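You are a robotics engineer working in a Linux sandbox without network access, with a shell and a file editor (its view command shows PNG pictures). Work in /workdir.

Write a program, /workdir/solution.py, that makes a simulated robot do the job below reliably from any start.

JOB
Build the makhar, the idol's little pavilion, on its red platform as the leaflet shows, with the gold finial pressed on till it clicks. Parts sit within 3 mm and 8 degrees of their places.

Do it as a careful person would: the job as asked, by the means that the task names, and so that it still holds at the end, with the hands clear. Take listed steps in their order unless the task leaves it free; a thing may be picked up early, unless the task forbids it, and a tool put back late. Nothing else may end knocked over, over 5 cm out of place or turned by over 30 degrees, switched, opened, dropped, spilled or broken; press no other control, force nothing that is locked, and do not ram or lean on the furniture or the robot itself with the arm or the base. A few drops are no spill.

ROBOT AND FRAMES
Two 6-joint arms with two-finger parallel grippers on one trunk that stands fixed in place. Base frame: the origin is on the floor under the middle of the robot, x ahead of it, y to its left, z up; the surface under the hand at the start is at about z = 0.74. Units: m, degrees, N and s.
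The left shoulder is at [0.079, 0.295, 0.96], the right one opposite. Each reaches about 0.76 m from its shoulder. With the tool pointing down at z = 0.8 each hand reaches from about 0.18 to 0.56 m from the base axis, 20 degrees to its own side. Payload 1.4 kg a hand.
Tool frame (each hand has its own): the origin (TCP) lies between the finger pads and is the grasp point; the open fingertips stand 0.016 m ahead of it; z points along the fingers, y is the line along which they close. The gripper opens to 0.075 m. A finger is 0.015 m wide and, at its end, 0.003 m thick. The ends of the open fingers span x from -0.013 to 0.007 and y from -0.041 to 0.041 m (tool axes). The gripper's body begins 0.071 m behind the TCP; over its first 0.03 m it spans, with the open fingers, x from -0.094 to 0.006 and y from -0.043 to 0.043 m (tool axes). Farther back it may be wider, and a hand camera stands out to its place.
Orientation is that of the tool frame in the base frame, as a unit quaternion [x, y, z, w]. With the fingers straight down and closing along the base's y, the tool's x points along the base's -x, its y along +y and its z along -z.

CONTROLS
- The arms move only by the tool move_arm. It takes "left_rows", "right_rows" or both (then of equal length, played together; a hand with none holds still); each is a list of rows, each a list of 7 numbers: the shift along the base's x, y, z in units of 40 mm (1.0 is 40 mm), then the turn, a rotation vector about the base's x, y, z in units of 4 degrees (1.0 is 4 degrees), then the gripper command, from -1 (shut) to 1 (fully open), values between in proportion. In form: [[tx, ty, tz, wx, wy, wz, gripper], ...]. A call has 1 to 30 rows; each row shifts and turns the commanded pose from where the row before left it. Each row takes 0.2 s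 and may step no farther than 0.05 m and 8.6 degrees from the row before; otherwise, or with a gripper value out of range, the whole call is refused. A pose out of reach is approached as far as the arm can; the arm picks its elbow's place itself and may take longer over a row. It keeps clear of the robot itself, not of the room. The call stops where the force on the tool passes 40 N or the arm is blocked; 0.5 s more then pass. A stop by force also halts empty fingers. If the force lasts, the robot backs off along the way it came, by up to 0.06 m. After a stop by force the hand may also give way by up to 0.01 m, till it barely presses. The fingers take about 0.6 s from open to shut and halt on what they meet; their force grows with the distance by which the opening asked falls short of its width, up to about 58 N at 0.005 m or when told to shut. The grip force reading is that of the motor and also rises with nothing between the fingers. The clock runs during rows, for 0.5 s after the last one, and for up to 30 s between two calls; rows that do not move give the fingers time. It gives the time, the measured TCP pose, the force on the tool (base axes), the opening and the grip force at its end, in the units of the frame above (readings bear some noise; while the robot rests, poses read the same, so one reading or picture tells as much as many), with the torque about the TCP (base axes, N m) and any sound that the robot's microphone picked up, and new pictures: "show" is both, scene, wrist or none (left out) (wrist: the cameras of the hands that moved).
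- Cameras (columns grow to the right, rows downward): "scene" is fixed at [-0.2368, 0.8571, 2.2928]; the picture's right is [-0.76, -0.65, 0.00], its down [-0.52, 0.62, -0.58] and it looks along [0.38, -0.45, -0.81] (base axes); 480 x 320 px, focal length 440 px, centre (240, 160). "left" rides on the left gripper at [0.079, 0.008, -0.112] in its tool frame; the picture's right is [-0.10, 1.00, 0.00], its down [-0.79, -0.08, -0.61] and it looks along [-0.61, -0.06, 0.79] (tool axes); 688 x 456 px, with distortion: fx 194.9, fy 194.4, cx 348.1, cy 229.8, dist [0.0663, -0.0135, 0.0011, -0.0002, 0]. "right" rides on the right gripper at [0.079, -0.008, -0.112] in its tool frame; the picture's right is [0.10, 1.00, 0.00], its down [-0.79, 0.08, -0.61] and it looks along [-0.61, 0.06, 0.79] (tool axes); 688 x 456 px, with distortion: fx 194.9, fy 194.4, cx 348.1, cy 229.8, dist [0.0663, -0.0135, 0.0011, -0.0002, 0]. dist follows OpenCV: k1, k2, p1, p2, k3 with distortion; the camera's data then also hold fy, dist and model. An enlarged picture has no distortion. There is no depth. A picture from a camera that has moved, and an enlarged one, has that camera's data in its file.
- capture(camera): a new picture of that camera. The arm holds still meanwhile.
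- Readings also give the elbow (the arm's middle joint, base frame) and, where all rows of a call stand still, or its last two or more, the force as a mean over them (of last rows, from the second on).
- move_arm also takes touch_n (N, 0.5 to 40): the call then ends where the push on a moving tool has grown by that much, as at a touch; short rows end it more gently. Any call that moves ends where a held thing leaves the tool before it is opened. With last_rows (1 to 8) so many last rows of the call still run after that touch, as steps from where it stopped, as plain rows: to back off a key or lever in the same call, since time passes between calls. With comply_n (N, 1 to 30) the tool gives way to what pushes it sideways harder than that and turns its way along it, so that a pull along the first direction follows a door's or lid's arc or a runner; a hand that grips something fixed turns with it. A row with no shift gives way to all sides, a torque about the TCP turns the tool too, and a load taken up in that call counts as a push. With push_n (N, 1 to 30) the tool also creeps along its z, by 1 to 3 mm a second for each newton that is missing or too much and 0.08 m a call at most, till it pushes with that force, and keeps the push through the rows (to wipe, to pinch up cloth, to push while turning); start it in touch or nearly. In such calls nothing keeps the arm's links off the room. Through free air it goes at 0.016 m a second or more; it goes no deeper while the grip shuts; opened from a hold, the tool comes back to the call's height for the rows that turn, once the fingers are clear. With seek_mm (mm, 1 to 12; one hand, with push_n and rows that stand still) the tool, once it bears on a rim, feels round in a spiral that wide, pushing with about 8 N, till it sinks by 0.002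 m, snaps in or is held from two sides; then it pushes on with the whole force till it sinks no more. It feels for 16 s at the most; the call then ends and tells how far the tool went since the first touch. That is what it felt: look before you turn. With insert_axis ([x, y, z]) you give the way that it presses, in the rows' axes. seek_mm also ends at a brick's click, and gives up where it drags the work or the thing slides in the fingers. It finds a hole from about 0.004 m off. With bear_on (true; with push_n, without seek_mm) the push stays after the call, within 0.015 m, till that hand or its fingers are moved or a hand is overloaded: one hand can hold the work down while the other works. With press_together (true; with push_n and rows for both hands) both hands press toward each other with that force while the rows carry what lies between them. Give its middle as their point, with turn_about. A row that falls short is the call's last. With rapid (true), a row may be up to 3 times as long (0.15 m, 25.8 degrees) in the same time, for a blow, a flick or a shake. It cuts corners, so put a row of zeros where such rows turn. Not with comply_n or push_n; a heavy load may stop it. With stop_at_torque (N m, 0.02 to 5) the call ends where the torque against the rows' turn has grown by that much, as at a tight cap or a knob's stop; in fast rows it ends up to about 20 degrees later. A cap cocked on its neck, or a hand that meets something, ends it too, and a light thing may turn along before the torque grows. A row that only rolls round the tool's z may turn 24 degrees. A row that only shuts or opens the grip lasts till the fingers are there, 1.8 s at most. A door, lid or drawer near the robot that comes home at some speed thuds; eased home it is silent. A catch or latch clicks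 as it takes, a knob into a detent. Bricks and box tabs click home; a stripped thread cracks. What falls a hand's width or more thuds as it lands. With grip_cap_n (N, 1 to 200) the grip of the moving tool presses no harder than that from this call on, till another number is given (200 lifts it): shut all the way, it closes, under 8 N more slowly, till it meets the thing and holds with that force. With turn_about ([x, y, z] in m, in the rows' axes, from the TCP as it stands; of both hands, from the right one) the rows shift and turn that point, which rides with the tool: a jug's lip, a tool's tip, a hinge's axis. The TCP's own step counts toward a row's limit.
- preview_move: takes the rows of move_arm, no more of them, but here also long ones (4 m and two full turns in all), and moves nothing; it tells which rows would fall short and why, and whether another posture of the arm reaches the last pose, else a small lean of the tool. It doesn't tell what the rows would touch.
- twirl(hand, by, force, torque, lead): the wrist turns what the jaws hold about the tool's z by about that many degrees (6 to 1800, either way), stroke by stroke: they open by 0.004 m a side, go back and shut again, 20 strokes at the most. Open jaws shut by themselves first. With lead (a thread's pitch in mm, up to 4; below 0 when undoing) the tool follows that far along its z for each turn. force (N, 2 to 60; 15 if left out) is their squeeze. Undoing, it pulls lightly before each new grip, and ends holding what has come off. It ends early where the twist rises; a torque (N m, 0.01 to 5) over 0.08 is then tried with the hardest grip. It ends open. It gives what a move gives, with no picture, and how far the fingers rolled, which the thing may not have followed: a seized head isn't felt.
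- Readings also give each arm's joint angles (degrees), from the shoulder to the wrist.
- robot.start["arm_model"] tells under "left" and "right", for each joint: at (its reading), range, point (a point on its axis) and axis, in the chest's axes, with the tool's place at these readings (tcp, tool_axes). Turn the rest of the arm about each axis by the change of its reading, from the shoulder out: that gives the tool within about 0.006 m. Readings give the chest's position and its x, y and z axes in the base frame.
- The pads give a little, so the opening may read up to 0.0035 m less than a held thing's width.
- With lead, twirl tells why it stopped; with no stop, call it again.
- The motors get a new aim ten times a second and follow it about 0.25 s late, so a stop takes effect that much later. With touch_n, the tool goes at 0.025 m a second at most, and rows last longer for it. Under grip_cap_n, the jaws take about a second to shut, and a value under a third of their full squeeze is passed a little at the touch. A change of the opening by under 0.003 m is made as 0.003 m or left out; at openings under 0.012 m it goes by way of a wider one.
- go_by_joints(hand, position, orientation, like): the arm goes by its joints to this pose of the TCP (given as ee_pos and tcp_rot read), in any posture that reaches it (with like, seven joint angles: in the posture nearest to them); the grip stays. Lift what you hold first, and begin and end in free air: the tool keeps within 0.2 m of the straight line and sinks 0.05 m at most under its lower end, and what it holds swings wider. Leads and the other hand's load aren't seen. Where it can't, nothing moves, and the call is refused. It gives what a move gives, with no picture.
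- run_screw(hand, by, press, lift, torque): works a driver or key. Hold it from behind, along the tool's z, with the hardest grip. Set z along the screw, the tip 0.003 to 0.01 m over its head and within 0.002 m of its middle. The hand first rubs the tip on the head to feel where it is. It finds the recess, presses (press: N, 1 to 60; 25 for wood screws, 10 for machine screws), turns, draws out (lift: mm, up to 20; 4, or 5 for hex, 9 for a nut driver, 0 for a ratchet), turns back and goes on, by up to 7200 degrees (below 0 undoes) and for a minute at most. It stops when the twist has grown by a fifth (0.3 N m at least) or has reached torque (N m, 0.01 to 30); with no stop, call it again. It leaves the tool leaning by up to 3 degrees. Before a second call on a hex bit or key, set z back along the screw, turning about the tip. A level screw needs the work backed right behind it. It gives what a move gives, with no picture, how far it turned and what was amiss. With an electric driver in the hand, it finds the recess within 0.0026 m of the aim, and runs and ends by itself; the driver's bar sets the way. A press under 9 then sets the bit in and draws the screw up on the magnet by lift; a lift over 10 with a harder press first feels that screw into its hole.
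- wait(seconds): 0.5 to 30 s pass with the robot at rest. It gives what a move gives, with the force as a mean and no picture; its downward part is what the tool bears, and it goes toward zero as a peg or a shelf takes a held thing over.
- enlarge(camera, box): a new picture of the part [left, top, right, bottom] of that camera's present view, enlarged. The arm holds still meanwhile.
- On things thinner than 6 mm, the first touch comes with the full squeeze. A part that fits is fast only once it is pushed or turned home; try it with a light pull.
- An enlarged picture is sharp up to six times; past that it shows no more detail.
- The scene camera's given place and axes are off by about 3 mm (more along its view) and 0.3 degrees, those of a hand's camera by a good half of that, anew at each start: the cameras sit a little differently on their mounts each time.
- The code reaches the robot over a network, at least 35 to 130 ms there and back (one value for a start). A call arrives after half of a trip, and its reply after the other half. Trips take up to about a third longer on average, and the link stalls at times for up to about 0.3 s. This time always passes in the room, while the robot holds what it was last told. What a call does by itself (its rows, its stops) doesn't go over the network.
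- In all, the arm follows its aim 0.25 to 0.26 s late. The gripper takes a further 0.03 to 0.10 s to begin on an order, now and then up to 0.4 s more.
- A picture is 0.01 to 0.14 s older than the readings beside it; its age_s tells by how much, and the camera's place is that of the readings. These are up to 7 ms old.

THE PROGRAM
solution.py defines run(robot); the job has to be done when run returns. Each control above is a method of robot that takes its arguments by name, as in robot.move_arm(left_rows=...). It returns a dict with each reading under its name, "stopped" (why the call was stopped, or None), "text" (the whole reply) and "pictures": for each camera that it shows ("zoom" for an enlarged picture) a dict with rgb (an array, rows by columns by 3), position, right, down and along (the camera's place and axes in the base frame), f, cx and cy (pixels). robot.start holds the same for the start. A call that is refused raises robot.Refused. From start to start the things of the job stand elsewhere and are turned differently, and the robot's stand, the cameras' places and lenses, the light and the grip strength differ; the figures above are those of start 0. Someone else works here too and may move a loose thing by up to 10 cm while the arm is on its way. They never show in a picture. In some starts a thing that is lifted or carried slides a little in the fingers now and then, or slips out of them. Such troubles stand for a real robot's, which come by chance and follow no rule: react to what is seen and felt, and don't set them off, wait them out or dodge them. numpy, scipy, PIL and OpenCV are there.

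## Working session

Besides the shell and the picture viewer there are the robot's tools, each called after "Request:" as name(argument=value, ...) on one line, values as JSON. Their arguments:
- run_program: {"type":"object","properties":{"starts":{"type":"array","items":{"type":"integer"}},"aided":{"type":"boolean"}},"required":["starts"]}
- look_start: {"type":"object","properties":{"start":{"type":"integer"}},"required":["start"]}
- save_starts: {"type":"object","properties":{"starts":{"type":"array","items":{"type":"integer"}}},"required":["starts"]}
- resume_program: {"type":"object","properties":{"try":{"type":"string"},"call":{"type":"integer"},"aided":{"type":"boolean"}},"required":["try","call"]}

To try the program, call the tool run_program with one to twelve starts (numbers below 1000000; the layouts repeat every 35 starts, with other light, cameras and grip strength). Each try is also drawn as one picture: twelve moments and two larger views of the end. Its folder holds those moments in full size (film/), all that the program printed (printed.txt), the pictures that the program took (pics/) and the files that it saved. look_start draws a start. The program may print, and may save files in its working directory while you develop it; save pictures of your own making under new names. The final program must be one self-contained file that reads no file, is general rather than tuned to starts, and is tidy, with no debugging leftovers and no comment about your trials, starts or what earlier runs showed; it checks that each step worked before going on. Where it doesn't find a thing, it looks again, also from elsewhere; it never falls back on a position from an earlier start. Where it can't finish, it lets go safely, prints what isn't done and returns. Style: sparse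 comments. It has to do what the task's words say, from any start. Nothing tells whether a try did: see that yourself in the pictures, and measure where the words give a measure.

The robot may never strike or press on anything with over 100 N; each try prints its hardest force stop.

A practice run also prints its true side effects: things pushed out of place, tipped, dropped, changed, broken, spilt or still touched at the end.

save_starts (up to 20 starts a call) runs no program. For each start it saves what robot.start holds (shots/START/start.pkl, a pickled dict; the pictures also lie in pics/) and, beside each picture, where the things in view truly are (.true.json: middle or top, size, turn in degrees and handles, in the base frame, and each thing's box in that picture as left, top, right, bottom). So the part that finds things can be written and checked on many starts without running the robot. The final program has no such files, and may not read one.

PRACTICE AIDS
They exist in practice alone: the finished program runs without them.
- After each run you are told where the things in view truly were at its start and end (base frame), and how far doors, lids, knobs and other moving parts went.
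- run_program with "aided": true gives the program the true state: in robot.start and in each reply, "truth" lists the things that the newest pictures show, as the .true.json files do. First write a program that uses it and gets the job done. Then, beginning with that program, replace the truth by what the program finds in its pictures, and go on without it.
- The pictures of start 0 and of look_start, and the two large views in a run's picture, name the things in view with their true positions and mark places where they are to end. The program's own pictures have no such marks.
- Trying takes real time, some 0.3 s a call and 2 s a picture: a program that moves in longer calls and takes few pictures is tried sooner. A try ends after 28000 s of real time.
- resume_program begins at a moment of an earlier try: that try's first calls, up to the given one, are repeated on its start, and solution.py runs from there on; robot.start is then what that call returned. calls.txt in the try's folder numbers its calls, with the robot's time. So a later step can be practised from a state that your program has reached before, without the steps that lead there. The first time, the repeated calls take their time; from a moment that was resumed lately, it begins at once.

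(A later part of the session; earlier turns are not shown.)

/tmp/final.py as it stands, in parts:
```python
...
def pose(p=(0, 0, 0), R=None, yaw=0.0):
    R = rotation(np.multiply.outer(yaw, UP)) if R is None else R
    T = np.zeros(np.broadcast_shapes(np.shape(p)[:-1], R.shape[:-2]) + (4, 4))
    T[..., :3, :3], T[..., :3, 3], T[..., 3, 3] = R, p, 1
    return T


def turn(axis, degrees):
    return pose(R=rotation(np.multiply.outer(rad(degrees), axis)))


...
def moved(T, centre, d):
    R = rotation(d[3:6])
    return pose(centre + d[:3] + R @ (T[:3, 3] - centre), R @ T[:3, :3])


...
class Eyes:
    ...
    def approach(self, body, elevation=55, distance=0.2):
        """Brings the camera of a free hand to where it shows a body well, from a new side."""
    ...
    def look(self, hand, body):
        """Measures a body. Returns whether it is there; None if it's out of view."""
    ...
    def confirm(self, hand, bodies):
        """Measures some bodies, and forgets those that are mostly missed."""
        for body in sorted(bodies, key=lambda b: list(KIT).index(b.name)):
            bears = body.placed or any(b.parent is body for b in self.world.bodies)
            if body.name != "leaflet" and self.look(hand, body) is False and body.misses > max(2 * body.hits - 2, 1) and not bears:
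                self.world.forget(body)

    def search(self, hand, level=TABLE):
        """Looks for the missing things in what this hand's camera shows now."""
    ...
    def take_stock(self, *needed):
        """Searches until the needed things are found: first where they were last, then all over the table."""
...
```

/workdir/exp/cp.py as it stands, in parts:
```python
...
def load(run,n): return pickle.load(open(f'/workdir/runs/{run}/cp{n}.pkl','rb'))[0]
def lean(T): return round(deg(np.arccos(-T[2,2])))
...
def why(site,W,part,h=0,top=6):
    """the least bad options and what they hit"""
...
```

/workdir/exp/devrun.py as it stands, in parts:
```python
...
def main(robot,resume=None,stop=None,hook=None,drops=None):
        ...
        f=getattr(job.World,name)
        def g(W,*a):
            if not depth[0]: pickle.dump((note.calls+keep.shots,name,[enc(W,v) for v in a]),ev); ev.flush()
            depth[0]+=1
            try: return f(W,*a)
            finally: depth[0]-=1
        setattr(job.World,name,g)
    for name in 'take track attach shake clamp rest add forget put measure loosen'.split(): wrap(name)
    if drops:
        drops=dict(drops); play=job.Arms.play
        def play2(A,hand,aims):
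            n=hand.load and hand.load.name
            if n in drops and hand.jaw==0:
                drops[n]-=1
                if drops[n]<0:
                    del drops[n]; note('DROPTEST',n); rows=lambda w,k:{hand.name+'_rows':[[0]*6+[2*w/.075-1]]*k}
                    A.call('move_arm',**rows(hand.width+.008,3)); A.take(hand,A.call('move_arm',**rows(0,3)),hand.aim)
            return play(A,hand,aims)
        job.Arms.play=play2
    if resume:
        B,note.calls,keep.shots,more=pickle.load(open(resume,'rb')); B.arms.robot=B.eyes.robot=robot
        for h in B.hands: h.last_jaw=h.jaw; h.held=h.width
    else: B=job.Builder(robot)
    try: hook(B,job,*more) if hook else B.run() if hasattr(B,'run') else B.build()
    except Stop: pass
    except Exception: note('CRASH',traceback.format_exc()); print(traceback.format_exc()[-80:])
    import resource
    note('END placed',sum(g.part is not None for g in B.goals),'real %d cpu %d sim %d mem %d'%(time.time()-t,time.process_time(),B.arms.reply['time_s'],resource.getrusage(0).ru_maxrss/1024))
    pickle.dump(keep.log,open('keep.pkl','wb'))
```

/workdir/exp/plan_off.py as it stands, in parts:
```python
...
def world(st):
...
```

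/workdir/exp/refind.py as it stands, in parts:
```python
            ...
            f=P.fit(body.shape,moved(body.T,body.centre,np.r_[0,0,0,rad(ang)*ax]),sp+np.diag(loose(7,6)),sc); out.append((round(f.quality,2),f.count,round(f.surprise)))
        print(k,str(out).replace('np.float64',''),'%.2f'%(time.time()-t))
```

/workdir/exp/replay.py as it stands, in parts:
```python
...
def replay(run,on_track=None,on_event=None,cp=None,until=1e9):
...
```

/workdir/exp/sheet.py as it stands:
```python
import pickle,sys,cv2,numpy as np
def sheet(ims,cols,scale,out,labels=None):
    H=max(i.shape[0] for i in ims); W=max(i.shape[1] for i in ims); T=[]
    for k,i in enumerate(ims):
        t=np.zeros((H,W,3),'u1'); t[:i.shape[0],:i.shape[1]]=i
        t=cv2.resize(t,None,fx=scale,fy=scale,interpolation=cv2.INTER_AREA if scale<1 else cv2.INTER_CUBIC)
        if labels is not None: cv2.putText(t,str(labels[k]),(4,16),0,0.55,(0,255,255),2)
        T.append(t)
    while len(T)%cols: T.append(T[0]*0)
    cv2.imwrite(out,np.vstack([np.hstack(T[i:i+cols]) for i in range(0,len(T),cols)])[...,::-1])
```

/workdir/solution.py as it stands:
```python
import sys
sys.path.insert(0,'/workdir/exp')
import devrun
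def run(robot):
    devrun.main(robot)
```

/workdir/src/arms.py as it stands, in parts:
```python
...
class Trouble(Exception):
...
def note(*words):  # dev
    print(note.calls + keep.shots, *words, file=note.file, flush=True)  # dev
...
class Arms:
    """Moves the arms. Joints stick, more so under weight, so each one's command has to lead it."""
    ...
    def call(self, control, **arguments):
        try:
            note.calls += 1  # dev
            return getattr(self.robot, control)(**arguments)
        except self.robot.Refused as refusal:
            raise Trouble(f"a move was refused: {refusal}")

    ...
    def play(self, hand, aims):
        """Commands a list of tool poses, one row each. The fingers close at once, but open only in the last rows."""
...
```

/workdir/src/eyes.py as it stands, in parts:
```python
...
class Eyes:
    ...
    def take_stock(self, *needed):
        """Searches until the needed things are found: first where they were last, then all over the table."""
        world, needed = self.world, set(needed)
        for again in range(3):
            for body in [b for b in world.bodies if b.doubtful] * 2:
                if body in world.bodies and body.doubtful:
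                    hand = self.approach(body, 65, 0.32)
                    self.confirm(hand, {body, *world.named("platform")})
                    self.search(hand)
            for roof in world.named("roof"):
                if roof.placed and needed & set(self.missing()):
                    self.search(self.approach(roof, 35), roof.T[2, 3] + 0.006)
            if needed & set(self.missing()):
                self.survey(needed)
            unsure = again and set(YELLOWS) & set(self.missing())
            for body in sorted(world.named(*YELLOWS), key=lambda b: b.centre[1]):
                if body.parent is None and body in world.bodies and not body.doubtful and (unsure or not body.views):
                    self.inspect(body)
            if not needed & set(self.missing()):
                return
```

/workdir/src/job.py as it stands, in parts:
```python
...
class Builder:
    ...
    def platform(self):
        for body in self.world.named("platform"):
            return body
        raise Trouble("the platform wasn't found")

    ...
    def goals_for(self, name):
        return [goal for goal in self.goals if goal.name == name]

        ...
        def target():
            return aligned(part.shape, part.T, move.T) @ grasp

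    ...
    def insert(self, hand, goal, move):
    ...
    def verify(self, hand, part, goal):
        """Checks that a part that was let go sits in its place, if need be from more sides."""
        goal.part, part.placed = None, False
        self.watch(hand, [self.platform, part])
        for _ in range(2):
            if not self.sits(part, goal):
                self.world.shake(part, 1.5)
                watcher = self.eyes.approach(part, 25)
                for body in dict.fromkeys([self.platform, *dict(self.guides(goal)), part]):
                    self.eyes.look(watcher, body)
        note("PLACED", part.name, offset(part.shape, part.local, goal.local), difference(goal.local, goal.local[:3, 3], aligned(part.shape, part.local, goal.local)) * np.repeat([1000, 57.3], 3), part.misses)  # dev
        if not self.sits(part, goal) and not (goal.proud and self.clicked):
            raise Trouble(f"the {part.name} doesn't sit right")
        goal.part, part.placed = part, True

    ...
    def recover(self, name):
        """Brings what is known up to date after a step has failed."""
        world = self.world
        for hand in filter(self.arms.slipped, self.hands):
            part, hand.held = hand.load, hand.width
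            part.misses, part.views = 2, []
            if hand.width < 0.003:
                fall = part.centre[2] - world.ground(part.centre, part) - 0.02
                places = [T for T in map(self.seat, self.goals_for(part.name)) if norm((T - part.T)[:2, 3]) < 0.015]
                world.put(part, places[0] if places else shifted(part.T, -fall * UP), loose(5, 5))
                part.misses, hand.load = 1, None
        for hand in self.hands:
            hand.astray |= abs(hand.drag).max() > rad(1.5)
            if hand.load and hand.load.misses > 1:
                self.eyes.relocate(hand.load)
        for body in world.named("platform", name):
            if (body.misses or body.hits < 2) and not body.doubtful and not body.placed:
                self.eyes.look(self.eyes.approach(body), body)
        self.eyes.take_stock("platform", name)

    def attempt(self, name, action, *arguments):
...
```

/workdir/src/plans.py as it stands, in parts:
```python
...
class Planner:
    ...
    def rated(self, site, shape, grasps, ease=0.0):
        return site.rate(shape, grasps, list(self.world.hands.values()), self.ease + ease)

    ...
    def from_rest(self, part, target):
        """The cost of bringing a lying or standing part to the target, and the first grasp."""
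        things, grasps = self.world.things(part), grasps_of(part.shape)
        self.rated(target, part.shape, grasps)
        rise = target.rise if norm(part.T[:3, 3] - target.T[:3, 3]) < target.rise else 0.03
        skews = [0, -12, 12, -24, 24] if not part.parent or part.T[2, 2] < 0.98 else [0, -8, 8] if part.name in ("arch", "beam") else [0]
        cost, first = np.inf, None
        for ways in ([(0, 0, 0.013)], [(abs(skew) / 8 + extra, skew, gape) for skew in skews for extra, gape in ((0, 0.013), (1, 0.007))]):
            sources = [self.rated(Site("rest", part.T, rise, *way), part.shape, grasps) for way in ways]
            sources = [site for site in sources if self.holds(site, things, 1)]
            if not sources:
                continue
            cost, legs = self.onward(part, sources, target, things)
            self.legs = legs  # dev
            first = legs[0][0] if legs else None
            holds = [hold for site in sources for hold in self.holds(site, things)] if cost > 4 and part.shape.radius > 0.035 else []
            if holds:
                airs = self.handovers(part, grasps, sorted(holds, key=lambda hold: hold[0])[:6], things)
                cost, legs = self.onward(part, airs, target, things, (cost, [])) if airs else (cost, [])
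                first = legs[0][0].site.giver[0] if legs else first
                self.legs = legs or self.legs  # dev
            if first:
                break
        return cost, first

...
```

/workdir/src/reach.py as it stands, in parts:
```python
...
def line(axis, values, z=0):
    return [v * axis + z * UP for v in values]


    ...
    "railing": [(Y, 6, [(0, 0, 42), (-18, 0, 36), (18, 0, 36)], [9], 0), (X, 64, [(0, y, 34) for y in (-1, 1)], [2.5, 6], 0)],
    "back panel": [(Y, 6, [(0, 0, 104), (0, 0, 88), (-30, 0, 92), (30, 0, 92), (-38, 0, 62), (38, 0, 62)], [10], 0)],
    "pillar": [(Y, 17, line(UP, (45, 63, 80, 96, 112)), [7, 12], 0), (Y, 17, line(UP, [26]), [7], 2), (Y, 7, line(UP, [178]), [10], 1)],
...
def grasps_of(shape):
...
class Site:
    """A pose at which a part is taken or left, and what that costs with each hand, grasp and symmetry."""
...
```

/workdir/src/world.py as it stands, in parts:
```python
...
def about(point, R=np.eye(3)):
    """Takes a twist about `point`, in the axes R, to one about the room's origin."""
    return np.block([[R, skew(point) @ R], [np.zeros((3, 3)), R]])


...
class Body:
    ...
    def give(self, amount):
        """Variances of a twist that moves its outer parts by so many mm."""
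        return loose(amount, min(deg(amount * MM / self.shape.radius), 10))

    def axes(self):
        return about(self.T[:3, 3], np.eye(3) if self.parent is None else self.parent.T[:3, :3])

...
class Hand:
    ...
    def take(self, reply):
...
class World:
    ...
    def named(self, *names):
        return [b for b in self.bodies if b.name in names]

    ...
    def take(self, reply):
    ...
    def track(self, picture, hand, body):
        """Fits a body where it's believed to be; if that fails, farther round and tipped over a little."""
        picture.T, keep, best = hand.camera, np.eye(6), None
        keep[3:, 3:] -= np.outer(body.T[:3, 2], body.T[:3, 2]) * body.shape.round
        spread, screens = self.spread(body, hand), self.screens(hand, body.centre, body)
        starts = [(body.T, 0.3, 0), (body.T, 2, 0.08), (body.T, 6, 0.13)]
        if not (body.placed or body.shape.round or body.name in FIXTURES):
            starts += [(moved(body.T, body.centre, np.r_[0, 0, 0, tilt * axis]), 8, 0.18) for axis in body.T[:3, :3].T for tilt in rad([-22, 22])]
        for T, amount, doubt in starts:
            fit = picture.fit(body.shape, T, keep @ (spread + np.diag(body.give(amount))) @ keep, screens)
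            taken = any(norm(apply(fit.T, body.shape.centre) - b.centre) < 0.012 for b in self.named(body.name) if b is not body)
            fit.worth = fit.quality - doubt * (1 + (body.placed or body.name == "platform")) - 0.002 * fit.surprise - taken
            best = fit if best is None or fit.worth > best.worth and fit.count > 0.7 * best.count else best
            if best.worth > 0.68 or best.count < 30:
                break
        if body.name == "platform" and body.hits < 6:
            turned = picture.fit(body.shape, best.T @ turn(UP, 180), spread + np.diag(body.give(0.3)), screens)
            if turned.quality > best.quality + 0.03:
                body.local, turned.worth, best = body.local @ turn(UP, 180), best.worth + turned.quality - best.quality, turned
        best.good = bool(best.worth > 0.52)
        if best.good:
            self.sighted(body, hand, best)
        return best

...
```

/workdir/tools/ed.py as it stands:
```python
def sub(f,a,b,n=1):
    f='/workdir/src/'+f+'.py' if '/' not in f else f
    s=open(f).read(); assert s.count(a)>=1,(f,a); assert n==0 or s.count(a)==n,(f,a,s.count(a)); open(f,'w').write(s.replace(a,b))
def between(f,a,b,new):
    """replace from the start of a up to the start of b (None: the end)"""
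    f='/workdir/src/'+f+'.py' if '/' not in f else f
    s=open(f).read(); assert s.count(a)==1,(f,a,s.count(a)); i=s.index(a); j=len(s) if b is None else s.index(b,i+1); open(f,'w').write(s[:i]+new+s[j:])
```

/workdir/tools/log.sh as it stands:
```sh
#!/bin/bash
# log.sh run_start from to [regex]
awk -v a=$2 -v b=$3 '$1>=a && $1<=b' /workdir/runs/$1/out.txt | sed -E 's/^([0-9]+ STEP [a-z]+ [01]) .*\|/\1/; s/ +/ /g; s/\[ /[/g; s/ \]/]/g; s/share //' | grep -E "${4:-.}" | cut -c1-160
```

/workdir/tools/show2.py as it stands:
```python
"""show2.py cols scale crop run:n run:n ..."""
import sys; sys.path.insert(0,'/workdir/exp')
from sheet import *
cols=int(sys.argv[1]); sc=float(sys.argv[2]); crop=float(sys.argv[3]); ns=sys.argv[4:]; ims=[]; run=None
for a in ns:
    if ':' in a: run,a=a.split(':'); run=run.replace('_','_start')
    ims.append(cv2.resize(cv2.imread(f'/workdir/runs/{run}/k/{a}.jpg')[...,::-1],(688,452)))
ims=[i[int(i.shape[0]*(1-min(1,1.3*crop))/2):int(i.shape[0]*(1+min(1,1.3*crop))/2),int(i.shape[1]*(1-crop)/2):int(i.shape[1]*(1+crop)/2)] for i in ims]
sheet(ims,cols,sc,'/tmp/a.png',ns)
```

View /tmp/a.png

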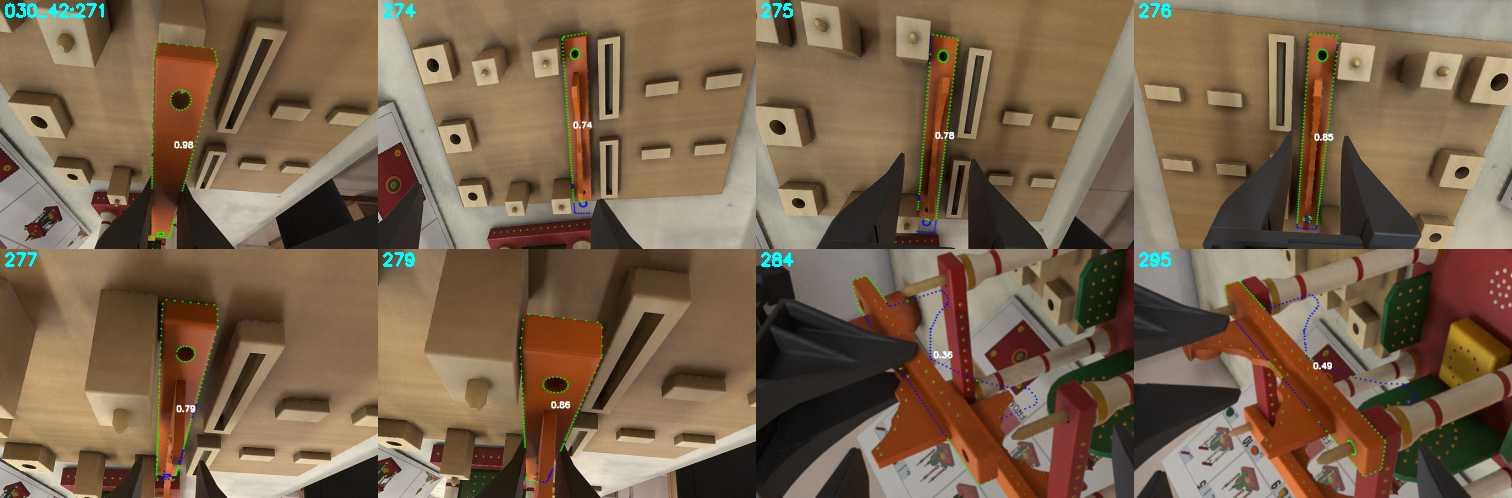

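```bash
cd /workdir; tools/log.sh 030_start49 838 880 "PICK|TROUBLE|PLAN|INSERT|DOWN|HELD|IDENT|FORGET|LOOK.*dome|PLACED" | cut -c1-140; echo; tools/log.sh 030_start61 855 925 "PICK|TROUBLE|PLAN|INSERT|DOWN|HELD|IDENT|FORGET|LOOK.*dome|PLACED" | cut -c1-140; tools/log.sh 030_start48 120 140 "PICK|LOOK.*seat|TROUBLE|INSERT";  tools/log.sh 030_start57 105 125 "PICK|LOOK.*seat|TROUBLE|INSERT"
```

```text
842 LOOK left corner dome 1.00 n 63 q 0.99 s 0 [0.55 0.11 0.26 0.11 -0.12 0.] #349
843 LOOK right corner dome 1.00 n 145 q 0.90 s 1 [-0.22 -0.76 0.58 0.77 -0.2 0.] #350
843 PLACED corner dome [1. 0.75] [-0.19 0.98 -0.06 0.31 0.68 0.] 0
843 PLAN orange dome [0.7]
843 PICK orange dome right rest [0.35 0.28 0.77] lean 52 grasp [-9.09 0. 16.22] [0.79 -0. -0.61]
850 LOOK right orange dome 1.00 n 168 q 0.91 s 6 [-0.85 0.49 -0.84 0.88 -0.79 -0.] #351
852 LOOK right orange dome 1.00 n 162 q 0.80 s 1 [-0.64 -0.94 0.35 0.06 0.07 0.] #352
857 TROUBLE stopped in row 4 (right hand): the held thing left the tool; the commanded pose is now the measured one
858 LOOK left orange dome 0.72 n 148 q 0.95 s 5 [8.32 4.03 -9.33 0.32 0.14 -0.] #353
858 PLAN orange dome [0.6]
858 PICK orange dome left rest [0.36 0.29 0.77] lean 45 grasp [-8.2 -0. 17.35] [0.71 0. -0.71]
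867 LOOK left orange dome 0.84 n 139 q 0.92 s 1 [-0.6 1.29 0.01 0.41 0.15 -0.] #354
869 LOOK left orange dome 0.77 n 130 q 0.90 s 1 [0.38 -0.08 -0.15 -0.37 -0.23 0.] #355
874 LOOK left orange dome 0.91 n 150 q 0.71 s 0 [-0.19 0.71 0.24 -0.06 -0.21 0.] #356
874 HELD [1.4 0.23] width 55.8
874 INSERT orange dome left [0. 0. 0.23] lean 45 [-35.5 22.86 83.59 29.98 12.46 -13.05]

860 LOOK left corner dome 1.00 n 67 q 0.95 s 0 [-0.35 -0.36 -0.49 0.11 0.15 0.] #350
862 LOOK right corner dome 1.00 n 147 q 0.87 s 1 [0.69 0.07 -0.5 0.69 -0.66 0.] #352
862 PLACED corner dome [0.74 0.5] [-0.02 0.65 0.34 0.35 0.36 0.] 0
862 PLAN orange dome [0.8]
862 PICK orange dome right rest [0.36 0.27 0.77] lean 45 grasp [-8.2 -0. 17.35] [0.71 -0. -0.71]
865 LOOK right orange dome 1.00 n 171 q 0.91 s 9 [1.38 -1.65 -0.31 -0.75 0.61 0.] #353
867 LOOK right orange dome 1.00 n 168 q 0.78 s 32 [-2.96 1.43 -0.34 0.42 0.18 -0.] 0.4 #354
872 LOOK right orange dome 0.91 n 150 q 0.87 s 0 [-0.03 0.03 -0.03 0.11 -0.46 0.] #355
872 HELD [0.64 0.46] width 56.0
872 INSERT orange dome right [0. 0. 0.23] lean 45 [37.63 24.33 81.95 29.42 -6.67 7.18]
876 TROUBLE stopped in row 5 (right hand): the held thing left the tool; the commanded pose is now the measured one
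880 LOOK right orange dome 1.00 n 179 q 0.98 s 27 [-26.54 14.11 -8.87 1.83 -1.26 0.] 3 #356
880 PLAN orange dome [0.5]
880 PICK orange dome right rest [0.34 0.22 0.77] lean 53 grasp [-9.09 0. 16.22] [0.79 -0. -0.61]
883 LOOK right orange dome 1.00 n 161 q 0.05 s 7 [1.21 -2.85 4.71 0.61 0.07 0.] MISS #357
886 TROUBLE the orange dome isn't where it was
891 LOOK left orange dome 1.00 n 188 q 0.07 s 14 [-10.34 -3.48 -1.32 -0.35 -0.9 -0.] MISS #359
892 IDENT left [0.44 0.07 0.79] orange dome n 155 q 0.23 s 2 tilt 100 {'orange dome': 0.23} #360
893 IDENT left [0.37 0.31 0.78] orange dome n 163 q 0.04 s 0 tilt 90 {'orange dome': 0.04} #361
894 LOOK left orange dome 1.00 n 193 q 0.07 s 14 [-10.5 -3.35 -0.09 -1.34 -0.38 -0.] MISS #363
894 IDENT left [0.42 0.06 0.78] orange dome n 158 q 0.25 s 1 tilt 80 {'orange dome': 0.25} #364
894 IDENT left [0.37 0.31 0.78] orange dome n 160 q 0.03 s 0 tilt 90 {'orange dome': 0.04} #365
898 IDENT left [0.51 0.01 0.95] orange dome n 151 q 0.26 s 2 tilt 3 {'orange dome': 0.26} #366
903 LOOK left orange dome 1.00 n 187 q 0.07 s 20 [-10.99 -10.03 -2.82 -0.92 -0.3 -0.] MISS #369
906 IDENT left [0.44 0.2 0.75] orange dome n 187 q 0.98 s 0 tilt 0 {'arch': 0.25, 'orange dome': 0.98} #370
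911 LOOK right orange dome 1.00 n 189 q 0.93 s 5 [-0.6 0.29 -0.67 -1.08 0.14 0.] #373
911 PLAN orange dome [0.8]
911 PICK orange dome right rest [0.43 0.2 0.77] lean 52 grasp [-9.09 -0. 16.22] [0.79 -0. -0.61]
918 LOOK right orange dome 1.00 n 165 q 0.82 s 3 [0.55 -1.2 -0.49 0.36 0.12 -0.] #374
920 LOOK right orange dome 1.00 n 160 q 0.75 s 22 [-1.84 1.52 -0.41 1.23 0.03 -0.] 0.4 #375
925 LOOK right orange dome 0.90 n 136 q 0.82 s 1 [-0.78 -0.52 -0.06 -0.24 -0.51 0.01] #376
925 HELD [1.2 0.56] width 55.6
925 INSERT orange dome right [0. 0. 0.23] lean 52 [27.33 25.55 83.26 27.9 32.7 -29.24]
120 LOOK right seat 1.00 n 121 q 0.72 s 2 [0.81 -0.33 0.55 0.14 0.07 -0.16] #83
128 LOOK right seat 0.88 n 101 q 0.83 s 3 [2.79 -2.73 -3.87 -12.03 -2.23 -8.6] 6 #84
128 INSERT seat right [0. 0.01 0.03] lean 57 [43.6 52.95 88.85 -14.45 -26.24 19.96]
135 LOOK right seat 0.93 n 106 q 0.62 s 4 [0.7 2.79 4.8 2.38 -11.71 8.48] MISS #87
137 LOOK left seat 0.54 n 67 q 0.95 s 3 [1.77 0.74 3.59 2.54 -11.69 8.11] 6 #89
137 TROUBLE the seat has shifted in the fingers
137 INSERT seat right [0. 0.01 0.03] lean 45 [43.17 58.45 69.04 14.87 -27.19 30.67]
110 LOOK right seat 0.88 n 109 q 0.85 s 1 [0.14 -0.85 -6.71 -19.66 -0.21 0.02] 3 #80
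110 INSERT seat right [0. 0.01 0.03] lean 65 [51.36 51.58 97.83 -23.04 -44.06 27.17]
119 LOOK right seat 1.00 n 104 q 0.63 s 2 [-3.71 4.55 2.17 -0.87 -8.19 15.81] MISS #83
121 LOOK left seat 0.76 n 91 q 0.82 s 7 [-3.27 -0.35 7.7 0.56 -20.06 -0.07] 3 #85
121 TROUBLE the seat has shifted in the fingers
121 INSERT seat right [0. 0.01 0.03] lean 45 [47. 53.49 78.99 12.86 -30.52 36.34]
124 LOOK right seat 0.88 n 104 q 0.74 s 0 [0.39 0.21 -0.13 0.06 -0.12 0.06] #88
```

```bash
cd /workdir; sed -n '/    def done/,/^SHAPES/p' src/shapes.py
```

```text
    def done(self, round_=False):
        self.round = round_
        self.corners = np.vstack([s.points for s in self.solids])
        self.lo, self.hi = self.corners.min(0), self.corners.max(0)
        self.centre = (self.lo + self.hi) / 2
        self.radius = norm(self.corners - self.centre, axis=1).max()
        main = [s for s in self.solids if s.paint == self.paint]
        self.middle = np.average([s.middle for s in main], 0, [s.volume for s in main])
        self.area = ConvexHull(np.vstack([s.points for s in main])).area / 4
        return self

    @cached_property
    def rests(self):
        """The likeliest poses in which it lies still on the plane z = 0, its middle over the origin."""
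        hull, faces = ConvexHull(self.corners), {}
        for plane, (a, b, c) in zip(hull.equations, self.corners[hull.simplices]):
            up, height = -plane[:3], -plane @ [*self.middle, 1]
            if (hull.equations @ [*(self.middle - height * up), 1]).max() < 1e-6 and up[2] < 0.99 and self.name not in FIXTURES:
                up = [np.hypot(*up[:2]), 0, up[2]] if self.round else abs(up) * [1, 1, np.sign(up[2])]
                key = tuple(np.round([*up, height * (1 + 0.05 * up[0] * self.round)], 4))
                faces[key] = faces.get(key, 0) + norm(np.cross(b - a, c - a)) / height ** 2
        poses = [pose(-self.middle * [1, 1, 0] - self.lo[2] * UP)]
        for *up, height in sorted(faces, key=faces.get)[-3:]:
            poses.append(pose(height * UP, Rotation.align_vectors([UP], [up])[0].as_matrix()) @ pose(-self.middle))
        return poses

    def edges(self, eye):
        """Edge samples seen from `eye`: point, tangent, outward direction, paints inside and outside."""
        g = self.ridges
        view = unit(eye - g[:, :3])
        a, b = (view * g[:, 6:9]).sum(1), (view * g[:, 9:12]).sum(1)
        facing = abs(np.where(a[:, None] > 0, g[:, 6:8], g[:, 9:11])) > 0.99
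        studs = (g[:, 12] > 0) & (np.maximum(a, b) < facing @ ([0.2, 0.2] if self.name == "platform" else [0, 0.13]))
        g, view = g[(a * b < 0) & ~studs], view[(a * b < 0) & ~studs]
        out = unit(np.cross(g[:, 3:6], view))
        out *= np.sign((out * (g[:, 6:9] + g[:, 9:12])).sum(1, keepdims=True))
        rows = [columns(len(g), g[:, :3] + g[:, 12:13] * out, g[:, 3:6], out, g[:, 13:], ANY)]
        m = self.marks[(unit(eye - self.marks[:, :3]) * self.marks[:, 3:6]).sum(1) > 0.3]
        rows.append(np.hstack([m[:, :3], np.cross(m[:, 3:6], m[:, 6:9]), m[:, 6:]]))
        r, z, nr, nz, paint = self.flanks.T
        c = (nr * r + nz * (z - eye[2])) / (nr * max(np.hypot(eye[0], eye[1]), 1e-6))
        r, z, nr, nz, paint, c = (v[abs(c) < 0.97, None] for v in (r, z, nr, nz, paint, c))
        for way in (-1, 1):
            angle = np.arctan2(eye[1], eye[0]) + way * np.arccos(c)
            out = np.hstack([np.cos(angle), np.sin(angle), 0 * angle])
            rows.append(columns(len(r), r * out + z * UP, nr * UP - nz * out, nr * out + nz * UP, paint, ANY))
        return np.vstack(rows)


POSTS = [(x, y) for y in (55, -55) for x in (-78, 78)]
DECK, PEG_AT = 28, (0, 5)


def make_platform():
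    s = Shape("platform", RED, 3).block(box(102, 79.5, (0, DECK)), RED, 2.0)
    for x, y in POSTS:
        s.ring((x, y, DECK), 10.5, YELLOW, RED).ring((x, y, DECK), 7.3, RED, YELLOW)
    s.slot(54.4, 3.3, (0, 55, DECK), RED).slot(3.3, 32.4, (-78, 0, DECK), RED).slot(3.3, 32.4, (78, 0, DECK), RED)
    s.step = 1.5
    return s.block(np.vstack([box(5, 5, (DECK, DECK + 7), PEG_AT), box(3.2, 3.2, [DECK + 10], PEG_AT)]), WOOD).done()


def make_seat():
    s = Shape("seat", YELLOW).block(box(26, 26, (0, 18)), YELLOW, 3.0).slot(5.5, 5.5, (0, 0, 0), YELLOW, -UP)
    for out in spokes(12):
        s.ring(16 * out + 18.2 * UP, 1.4, RED, YELLOW, 0.5 * UP)
    return s.done()


def make_panel():
    top = [(54 * np.cos(a), 75 + 45 * np.sin(a)) for a in np.linspace(0, np.pi, 13)]
    return Shape("back panel", GREEN, 3).block(plate([(-54, 0), (54, 0)] + top, 3), GREEN, 1.0).done()


def make_railing():
    outline = [(s * x, z) for x, z in ((32, 0), (32, 46), (20, 54)) for s in (-1, 1)]
    return Shape("railing", GREEN).block(plate(outline, 3), GREEN, 1.0).done()


def make_pillar():
    s = Shape("pillar", CREAM)
    s.lathe([(4.2, -16.8), (6, -13.7), (6, 0)], CREAM)
    s.lathe([(13.1, 0), (13.1, 7.7), (8.5, 16.8)], CREAM, [(0, 7, YELLOW)])
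    s.lathe([(8.5, 16.8), (8.5, 130.6)], CREAM, [(21.3, 26.1, RED), (71.8, 76.6, RED), (120, 124.9, RED)])
    s.lathe([(8.5, 130.6), (12, 142.7), (12, 150)], CREAM, [(143, 149, YELLOW)])
    return s.lathe([(3.5, 150), (3.5, 190), (1.2, 195)], WOOD).done(True)


def make_bar(name, paint, half, hole):
    s = Shape(name, paint, 3).block(box(half, 11, (0, 12)), paint, 1.5)
    for x in (-hole, hole):
        s.ring((x, 0, 12), 4, HOLE, paint).ring((x, 0, 0), 4, HOLE, paint, -UP)
    return s


def make_arch():
    s = make_bar("arch", ORANGE, 92, 78)
    curve = [(62, -41), (52, -41), (45, -30), (31, -18), (19, -12.3), (0, -3.5)]
    for (x0, z0), (x1, z1) in zip(curve, curve[1:]):
        for way in (-1, 1):
            s.block(plate([(way * x0, z0), (way * x1, z1), (way * x0, 1), (way * x1, 1)], 2.5), ORANGE)
    return s.done()


def make_roof():
    s = Shape("roof", RED, 4).block(box(102, 79, (0, 6)), RED, 1.5)
    for x, y in POSTS:
        s.ring((x, y, 6), 4, HOLE, RED).ring((x, y, 0), 4, HOLE, RED, -UP)
    s.step = 2
    return s.lathe([(25, 6), (25, 26)], YELLOW).lathe([(4, 26), (4, 81), (2.5, 84)], WOOD).done()


def make_dome(name, paint, profile, bore, through=False, bands=()):
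    s = Shape(name, paint, 1.2).lathe(profile, paint, bands).ring((0, 0, 0), bore, HOLE, paint, -UP)
    return s.ring((0, 0, profile[-1][1]), bore, HOLE, paint) if through else s


RACK_PLACES = ([("pillar", 137, y, 30, 0) for y in (120, 40, -40, -120)]
               + [("arch", x, 45, 58, 90) for x in (20, 76)] + [("beam", x, 50, 20, 90) for x in (-139, -85)]
               + [("railing", -35, y, 12, 90) for y in (100, 0)] + [("back panel", 10, -110, 12, 0)])


def make_rack():
    s = Shape("rack", WOOD, 6).block(box(165, 150, (0, 12)), WOOD, 1.5)
    for name, x, y, z, _ in RACK_PLACES:
        stands = {"pillar": [(17, 17, z, 0)], "arch": [(10, 10, z, 78), (10, 10, z, -78), (3, 3, z + 7, 78), (3, 3, z + 7, -78)],
                  "beam": [(15, 5, z + 3, 35), (15, 5, z + 3, -35)], "railing": [(9, 38, z + 12, 0)], "back panel": [(60, 9, z + 12, 0)]}
        for a, b, top, off in stands[name]:
            s.block(box(a, b, (12, top), (x, y + off)), WOOD, seen=False)
    return s.done()


def make_leaflet():
    slope = turn(X, 60)

    def on_sheet(points, out=0.0):
        return apply(slope, [(x, y, out) for x, y in points])

    sheet = on_sheet([(x, y) for x in (-211, 211) for y in (0, 299)])
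    plan = [(78, 12), (165, 12), (165, 79), (78, 79)]
    s = Shape("leaflet", RED, 5).block(np.vstack([sheet, sheet * [1, 1, 0]]), CREAM, seen=False)
    s.block(np.vstack([on_sheet(plan), on_sheet(plan, 0.2)]), RED, seen=False)
    for drawing in (plan, [(-197, 210), (-197, 217), (-174, 233), (-126, 219), (-126, 212), (-146, 196)],
                    [(-120, 182), (-120, 214), (-41, 216), (-41, 182)], [(41, 95), (41, 118), (62, 127), (200, 104), (200, 95)]):
        s.patch(on_sheet(drawing, 0.2), slope[:3, 2], RED, CREAM)
    return s.done()


SHAPES = {s.name: s for s in (
```

```bash
cd /workdir; tools/log.sh 030_start49 850 858 | cut -c1-110; tools/log.sh 030_start61 865 877 | cut -c1-110; cat runs/0{22,23,27,30}_*/out.txt | grep "WIDTH.*for 58" | awk '{printf "%s ",$3}'; python tools/show2.py 3 0.6 1 030_49:352 356 030_61:355
```

```text
850 LOOK right orange dome 1.00 n 168 q 0.91 s 6 [-0.85 0.49 -0.84 0.88 -0.79 -0.] #351
851 STEP right 0 [-2.42 -0.23 2.27 0.24 -0.17 -0.14]
852 LOOK right orange dome 1.00 n 162 q 0.80 s 1 [-0.64 -0.94 0.35 0.06 0.07 0.] #352
853 STEP right 0 [-0.65 -1.2 0.39 0.09 -0.09 -0.22]
854 STEP right 0 [-0.15 -0.53 0.94 0.1 -0.08 -0.19]
855 WIDTH 56.5 for 58.0
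856 STEP right 0 [-0.93 -2.2 -4.3 -0.66 0.31 -0.1]
857 TEXT stopped in row 4 (right hand): the held thing left the tool; the commanded pose is now the measured o
857 TROUBLE stopped in row 4 (right hand): the held thing left the tool; the commanded pose is now the measure
858 LOOK left orange dome 0.72 n 148 q 0.95 s 5 [8.32 4.03 -9.33 0.32 0.14 -0.] #353
858 PLAN orange dome [0.6]
858 PICK orange dome left rest [0.36 0.29 0.77] lean 45 grasp [-8.2 -0. 17.35] [0.71 0. -0.71]
865 LOOK right orange dome 1.00 n 171 q 0.91 s 9 [1.38 -1.65 -0.31 -0.75 0.61 0.] #353
866 STEP right 0 [-2.95 3.45 0.59 0.39 0.17 0.23]
867 LOOK right orange dome 1.00 n 168 q 0.78 s 32 [-2.96 1.43 -0.34 0.42 0.18 -0.] 0.4 #354
868 STEP right 0 [-0.4 0.35 -0.95 -0.1 0.05 -0.03]
869 WIDTH 56.0 for 58.0
870 STEP right 0 [-0.31 -1.87 -6.11 -0.96 0.39 0.03]
871 STEP right 0 [-1.45 -2.52 -6.52 -0.83 0.48 -0.21]
872 LOOK right orange dome 0.91 n 150 q 0.87 s 0 [-0.03 0.03 -0.03 0.11 -0.46 0.] #355
872 HELD [0.64 0.46] width 56.0
872 INSERT orange dome right [0. 0. 0.23] lean 45 [37.63 24.33 81.95 29.42 -6.67 7.18]
872 OBSERVER [0.51 0.21 1.15]
874 TRAVEL left 2 [0.51 0.21 1.15] [2.57 -1.02 0.92 -0.09 -0.29 0.02] care 1
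876 TEXT stopped in row 5 (right hand): the held thing left the tool; the commanded pose is now the measured o
876 TROUBLE stopped in row 5 (right hand): the held thing left the tool; the commanded pose is now the measure
56.1 56.3 55.8 56.1 56.2 56.4 56.4 56.5 56.5 55.8 55.8 56.3 56.0 56.2 56.1 56.2 56.0 55.9 56.5 56.1 55.9 56.4 56.0 56.3 56.0 56.0 56.1 56.2 55.9 56.3 56.4 56.4 56.5 55.8 56.0 55.6 55.7 56.4 56.6 56.0 55.6 56.6 56.2 56.3 
```

View /tmp/a.png

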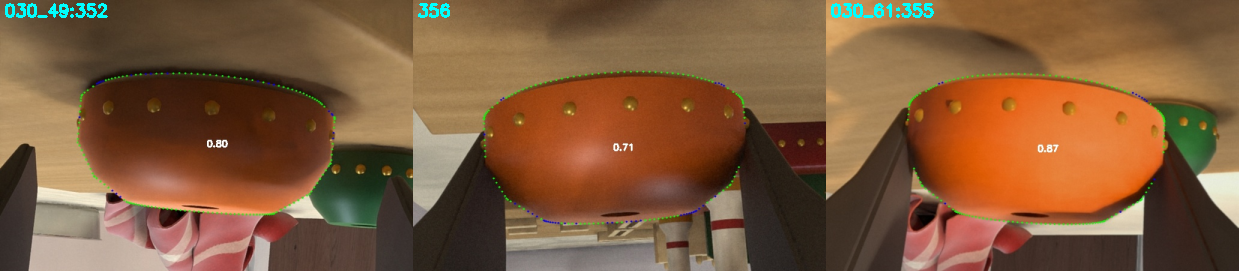

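```bash
cd /workdir; python - <<'E'
import sys; sys.path.insert(0,'tools')
from ed import *
sub('world','''        starts = [(body.T, 0.3, 0), (body.T, 2, 0.08), (body.T, 6, 0.13)]
        if not (body.placed or body.shape.round or body.name in FIXTURES):
            starts += [(moved(body.T, body.centre, np.r_[0, 0, 0, tilt * axis]), 8, 0.18) for axis in body.T[:3, :3].T for tilt in rad([-22, 22])]
        for T, amount, doubt in starts:
''','''        for T, amount, doubt in [(body.T, 0.3, 0), (body.T, 2, 0.08), (body.T, 6, 0.13)] + [(T, 8, 0.18) for T in body.upsets()]:
''')
sub('world','''            best = fit if best is None or''','''            fit.guess = T
            best = fit if best is None or''')
sub('world','''            if best.worth > 0.68 or best.count < 30:
                break
''','''            if best.worth > 0.68 or best.count < 30:
                break
        if best.worth > 0.52 and not np.allclose(best.guess, body.T):
            self.put(body, best.guess, body.give(8), body.parent)
''')
sub('world','''farther round and tipped over a little."""''','''farther round and tipped over."""''')
sub('world','''    def axes(self):
        return about(self.T''','''    def upsets(self):
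        """Poses into which it may have tipped unseen. Seen edge-on, an arch also looks alike either way up."""
        if self.placed or self.shape.round or self.name in FIXTURES:
            return []
        poses = [moved(self.T, self.centre, np.r_[0, 0, 0, tilt * axis]) for axis in self.T[:3, :3].T for tilt in rad([-22, 22])]
        return poses + [self.T @ pose(self.shape.hi[2] * UP) @ turn(X, 180)] * (self.name == "arch")

    def axes(self):
        return about(self.T''')
sub('eyes','''                    self.confirm(hand, {body, *world.named("platform")})
                    self.search(hand)
''','''                    self.confirm(hand, {*world.named("platform"), *[body] * (body.hits > 0)})
                    self.search(hand)
                    if body in world.bodies and not body.hits:
                        self.confirm(hand, [body])
''')
sub('job','''                part.misses, hand.load = 1, None
''','''                part.hits, part.misses, hand.load = 0, 1, None
''')
sub('job','''        for body in world.named("platform", name):
            if (body.misses or body.hits < 2) and not body.doubtful and not body.placed:
                self.eyes.look(self.eyes.approach(body), body)
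        self.eyes.take_stock("platform", name)
''','''        for _ in range(2):
            for body in world.named("platform", name):
                if (body.misses or body.hits < 2) and not body.doubtful and not body.placed:
                    self.eyes.look(self.eyes.approach(body), body)
            self.eyes.take_stock("platform", name)
''')
E
ls runs/029_start48/*.pkl; cat > exp/panel_off.py <<'E'
from replay import *
from cp import full,why
B=replay('029_start48',cp=max(int(os.path.basename(f)[2:-4]) for f in glob.glob('/workdir/runs/029_start48/cp*.pkl')),until=286)
W=B.world; part=W.named('back panel')[-1]; print(len(W.named('back panel')),part.T,part.centre)
for h in B.hands: h.load=None
pickle.dump(B,open('/tmp/panel48.pkl','wb'))
for skew in (24,36,-24,-36):
    site=B.planner.rated(Site('rest',part.T,.03,0,skew,.013),part.shape,grasps_of(part.shape))
    for h in (0,1): print(skew,h); why(site,W,part,h,2)
E
cd exp; python panel_off.py 2>&1 | sed 's/np.float64//g' | cut -c1-200
```

```text
runs/029_start48/cp112.pkl
runs/029_start48/cp154.pkl
runs/029_start48/cp192.pkl
runs/029_start48/cp240.pkl
runs/029_start48/events.pkl
runs/029_start48/keep.pkl
1 [[-0.942  0.155 -0.296  0.443]
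 [-0.301 -0.006  0.954 -0.218]
 [ 0.146  0.988  0.053  0.767]
 [ 0.     0.     0.     1.   ]] [ 0.425 -0.161  0.77 ]
24 0
lean 57 z [ 0.839  0.043 -0.543] x [-0.042  0.999  0.013] [('beam', (-4.3), [4.0, -2.0, 14.0]), ('trunk', (2.6), [-44.0, 0.0, -172.0])]
lean 57 z [ 0.836 -0.077 -0.543] x [ 0.087  0.996 -0.007] [('beam', (-4.6), [4.0, -2.0, 10.0]), ('trunk', (-1.3), [-44.0, 0.0, -172.0])]
24 1
lean 60 z [ 0.629  0.59  -0.506] x [-0.634  0.766  0.104] [('beam', (-6.2), [-13.0, -2.0, 6.0]), ('beam', (-3.0), [-55.0, -28.0, -84.0])]
lean 57 z [ 0.839  0.043 -0.543] x [-0.042  0.999  0.013] [('beam', (-6.5), [3.0, -3.0, 1.0]), ('rack', (0.2), [-16.0, -3.0, 1.0])]
36 0
lean 45 z [ 0.707  0.039 -0.706] x [-0.042  0.999  0.013] [('beam', (-2.9), [3.0, -3.0, 1.0]), ('rack', (-0.6), [-7.0, -2.0, 6.0])]
lean 45 z [ 0.705 -0.067 -0.706] x [ 0.087  0.996 -0.007] [('beam', (-3.8), [-16.0, -3.0, 1.0]), ('rack', (-0.5), [-2.0, -2.0, 6.0])]
36 1
lean 45 z [ 0.707  0.039 -0.706] x [-0.042  0.999  0.013] [('beam', (-2.9), [3.0, -3.0, 1.0]), ('rack', (-0.6), [-7.0, -2.0, 6.0])]
lean 45 z [ 0.696  0.144 -0.703] x [-0.171  0.985  0.033] [('beam', (-3.5), [3.0, -3.0, 1.0]), ('rack', (-0.7), [-7.0, -2.0, 6.0])]
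-24 0
lean 61 z [ 0.421 -0.768 -0.483] x [-0.834 -0.538  0.127] [('beam', (-5.4), [3.0, 3.0, -5.0]), ('rack', (-3.1), [4.0, 2.0, 10.0])]
lean 58 z [ 0.737 -0.419 -0.53 ] x [-0.457 -0.887  0.066] [('beam', (-5.6), [-9.0, 2.0, 10.0]), ('rack', (-1.6), [-6.0, 2.0, 14.0])]
-24 1
lean 57 z [ 0.839  0.043 -0.543] x [ 0.042 -0.999 -0.013] [('beam', (-4.3), [4.0, 2.0, 14.0]), ('trunk', (-0.2), 'link3')]
lean 57 z [ 0.836 -0.077 -0.543] x [-0.087 -0.996  0.007] [('beam', (-4.5), [-9.0, 2.0, 10.0]), ('beam', (3.8), [-42.0, 7.0, -30.0])]
-36 0
lean 49 z [ 0.338 -0.678 -0.652] x [-0.834 -0.538  0.127] [('beam', (-3.0), [3.0, 3.0, 1.0]), ('rack', (-2.8), [4.0, 2.0, 14.0])]
lean 50 z [ 0.246 -0.729 -0.638] x [-0.896 -0.423  0.138] [('rack', (-3.4), [4.0, 2.0, 14.0]), ('beam', (-3.1), [3.0, 3.0, -5.0])]
-36 1
lean 49 z [ 0.338 -0.678 -0.652] x [-0.834 -0.538  0.127] [('beam', (-3.0), [3.0, 3.0, 1.0]), ('rack', (-2.8), [4.0, 2.0, 14.0])]
lean 45 z [ 0.707  0.039 -0.706] x [ 0.042 -0.999 -0.013] [('beam', (-3.1), [-16.0, 3.0, 1.0]), ('rack', (-0.6), [4.0, 2.0, 6.0])]
```

```bash
cd /workdir; python - <<'E'
import sys; sys.path.insert(0,'tools')
from ed import *
sub('reach','''(-38, 0, 62), (38, 0, 62)], [10], 0)],''','''(-38, 0, 62), (38, 0, 62)], [10], 0),
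                   (Y, 6, line(X, (-45, -15, 15, 45), 9) + line(X, (-45, 45), 35) + line(X, (-45, 45), 75) + line(X, (-20, 20), 108), [7], 3)],''')
sub('plans','''skews = [0, -12, 12, -24, 24] if not''','''skews = [0, -12, 12, -24, 24, -36, 36] if not''')
E
cd exp; python - <<'E' 2>&1 | sed 's/np.float64//g' | cut -c1-200
from cp import *
B=pickle.load(open('/tmp/panel48.pkl','rb')); W=B.world
for b in W.bodies: b.shape=SHAPES[b.name]
part=W.named('back panel')[0]; g=B.goals_for('back panel')[0]
for e in (0,.003):
    B.planner.ease=e; t=time.time(); c,m=B.planner.from_rest(part,B.planner.target(g,B.platform.T)); print(e,c,time.time()-t)
    if m: print(m.hand,lean(m.tool),m.contact,m.site.skew,[(a.site.kind,b.site.kind) for a,b in B.planner.legs])
E
```

```text
0 9.261958626758545 3.236203193664551
left 45 [0.045 0.    0.075] 36 [('rest', 'goal')]
0.003 9.261958626758545 3.390078544616699
left 45 [0.045 0.    0.075] 36 [('rest', 'goal')]
```

```bash
cd /workdir; python - <<'E'
import sys; sys.path.insert(0,'tools')
from ed import *
sub('plans','''skews = [0, -12, 12, -24, 24, -36, 36] if not''','''skews = [0, -12, 12, -24, 24] if not''')
sub('plans','''        cost, first = np.inf, None
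        for ways in''','''        skews += [-36, 36] * (part.name == "back panel" and bool(part.T[2, 2] < 0.7))
        cost, first = np.inf, None
        for ways in''')
E
python - <<'E'
s=open('/workdir/exp/devrun.py').read()
a=s.index("    if drops:"); b=s.index("    if resume:")
s=s[:a]+'''    if drops:
        import random; rnd=random.Random(os.getcwd()); drops=list(drops); play=job.Arms.play; state={}
        fill=job.Builder.fill
        def fill2(B,goal):
            state.clear()
            if goal.name in drops and goal.part is None: drops.remove(goal.name); state['h']=rnd.uniform(.022,.05)
            return fill(B,goal)
        job.Builder.fill=fill2
        def play2(A,hand,aims):
            if state and hand.load and hand.jaw==0 and hand.load.name!='platform':
                z0=state.setdefault('z',hand.aim[2,3]); k=next((k for k,T in enumerate(aims) if T[2,3]-z0>state['h']),None)
                if k is not None:
                    play(A,hand,aims[:k+1]); note('DROPTEST',hand.load.name,'%.0f'%(1000*(hand.read[2,3]-z0))); state.clear()
                    rows=lambda w,k:{hand.name+'_rows':[[0]*6+[2*w/.075-1]]*k}
                    A.call('move_arm',**rows(min(.075,hand.width+.008),3)); A.take(hand,A.call('move_arm',**rows(0,3)),hand.aim)
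                    raise job.Trouble('test stop')
            return play(A,hand,aims)
        job.Arms.play=play2
'''+s[b:]
open('/workdir/exp/devrun.py','w').write(s)
E
cat > exp/sol_drop.py <<'E'
import sys,os
sys.path.insert(0,'/workdir/exp')
import devrun
A=('pillar',['seat','railing','railing','back panel']); P=('beam',['pillar']*4); C=('corner dome',['beam','beam','arch','arch','roof'])
D=(None,['arch','corner dome','corner dome','corner dome','orange dome','green dome','finial'])
def run(robot):
    s=int(os.getcwd().split('start')[-1])
    stop,drops={0:A,1:A,7:A,12:A,2:P,13:P,30:P,3:C,17:C,28:C,26:D,14:D}[s]
    devrun.main(robot,stop=stop,drops=drops)
E
cp exp/sol_drop.py solution.py; rm -rf runs/01[89]_*/pics runs/02[01]_*/pics
```

```text
(no output)
```

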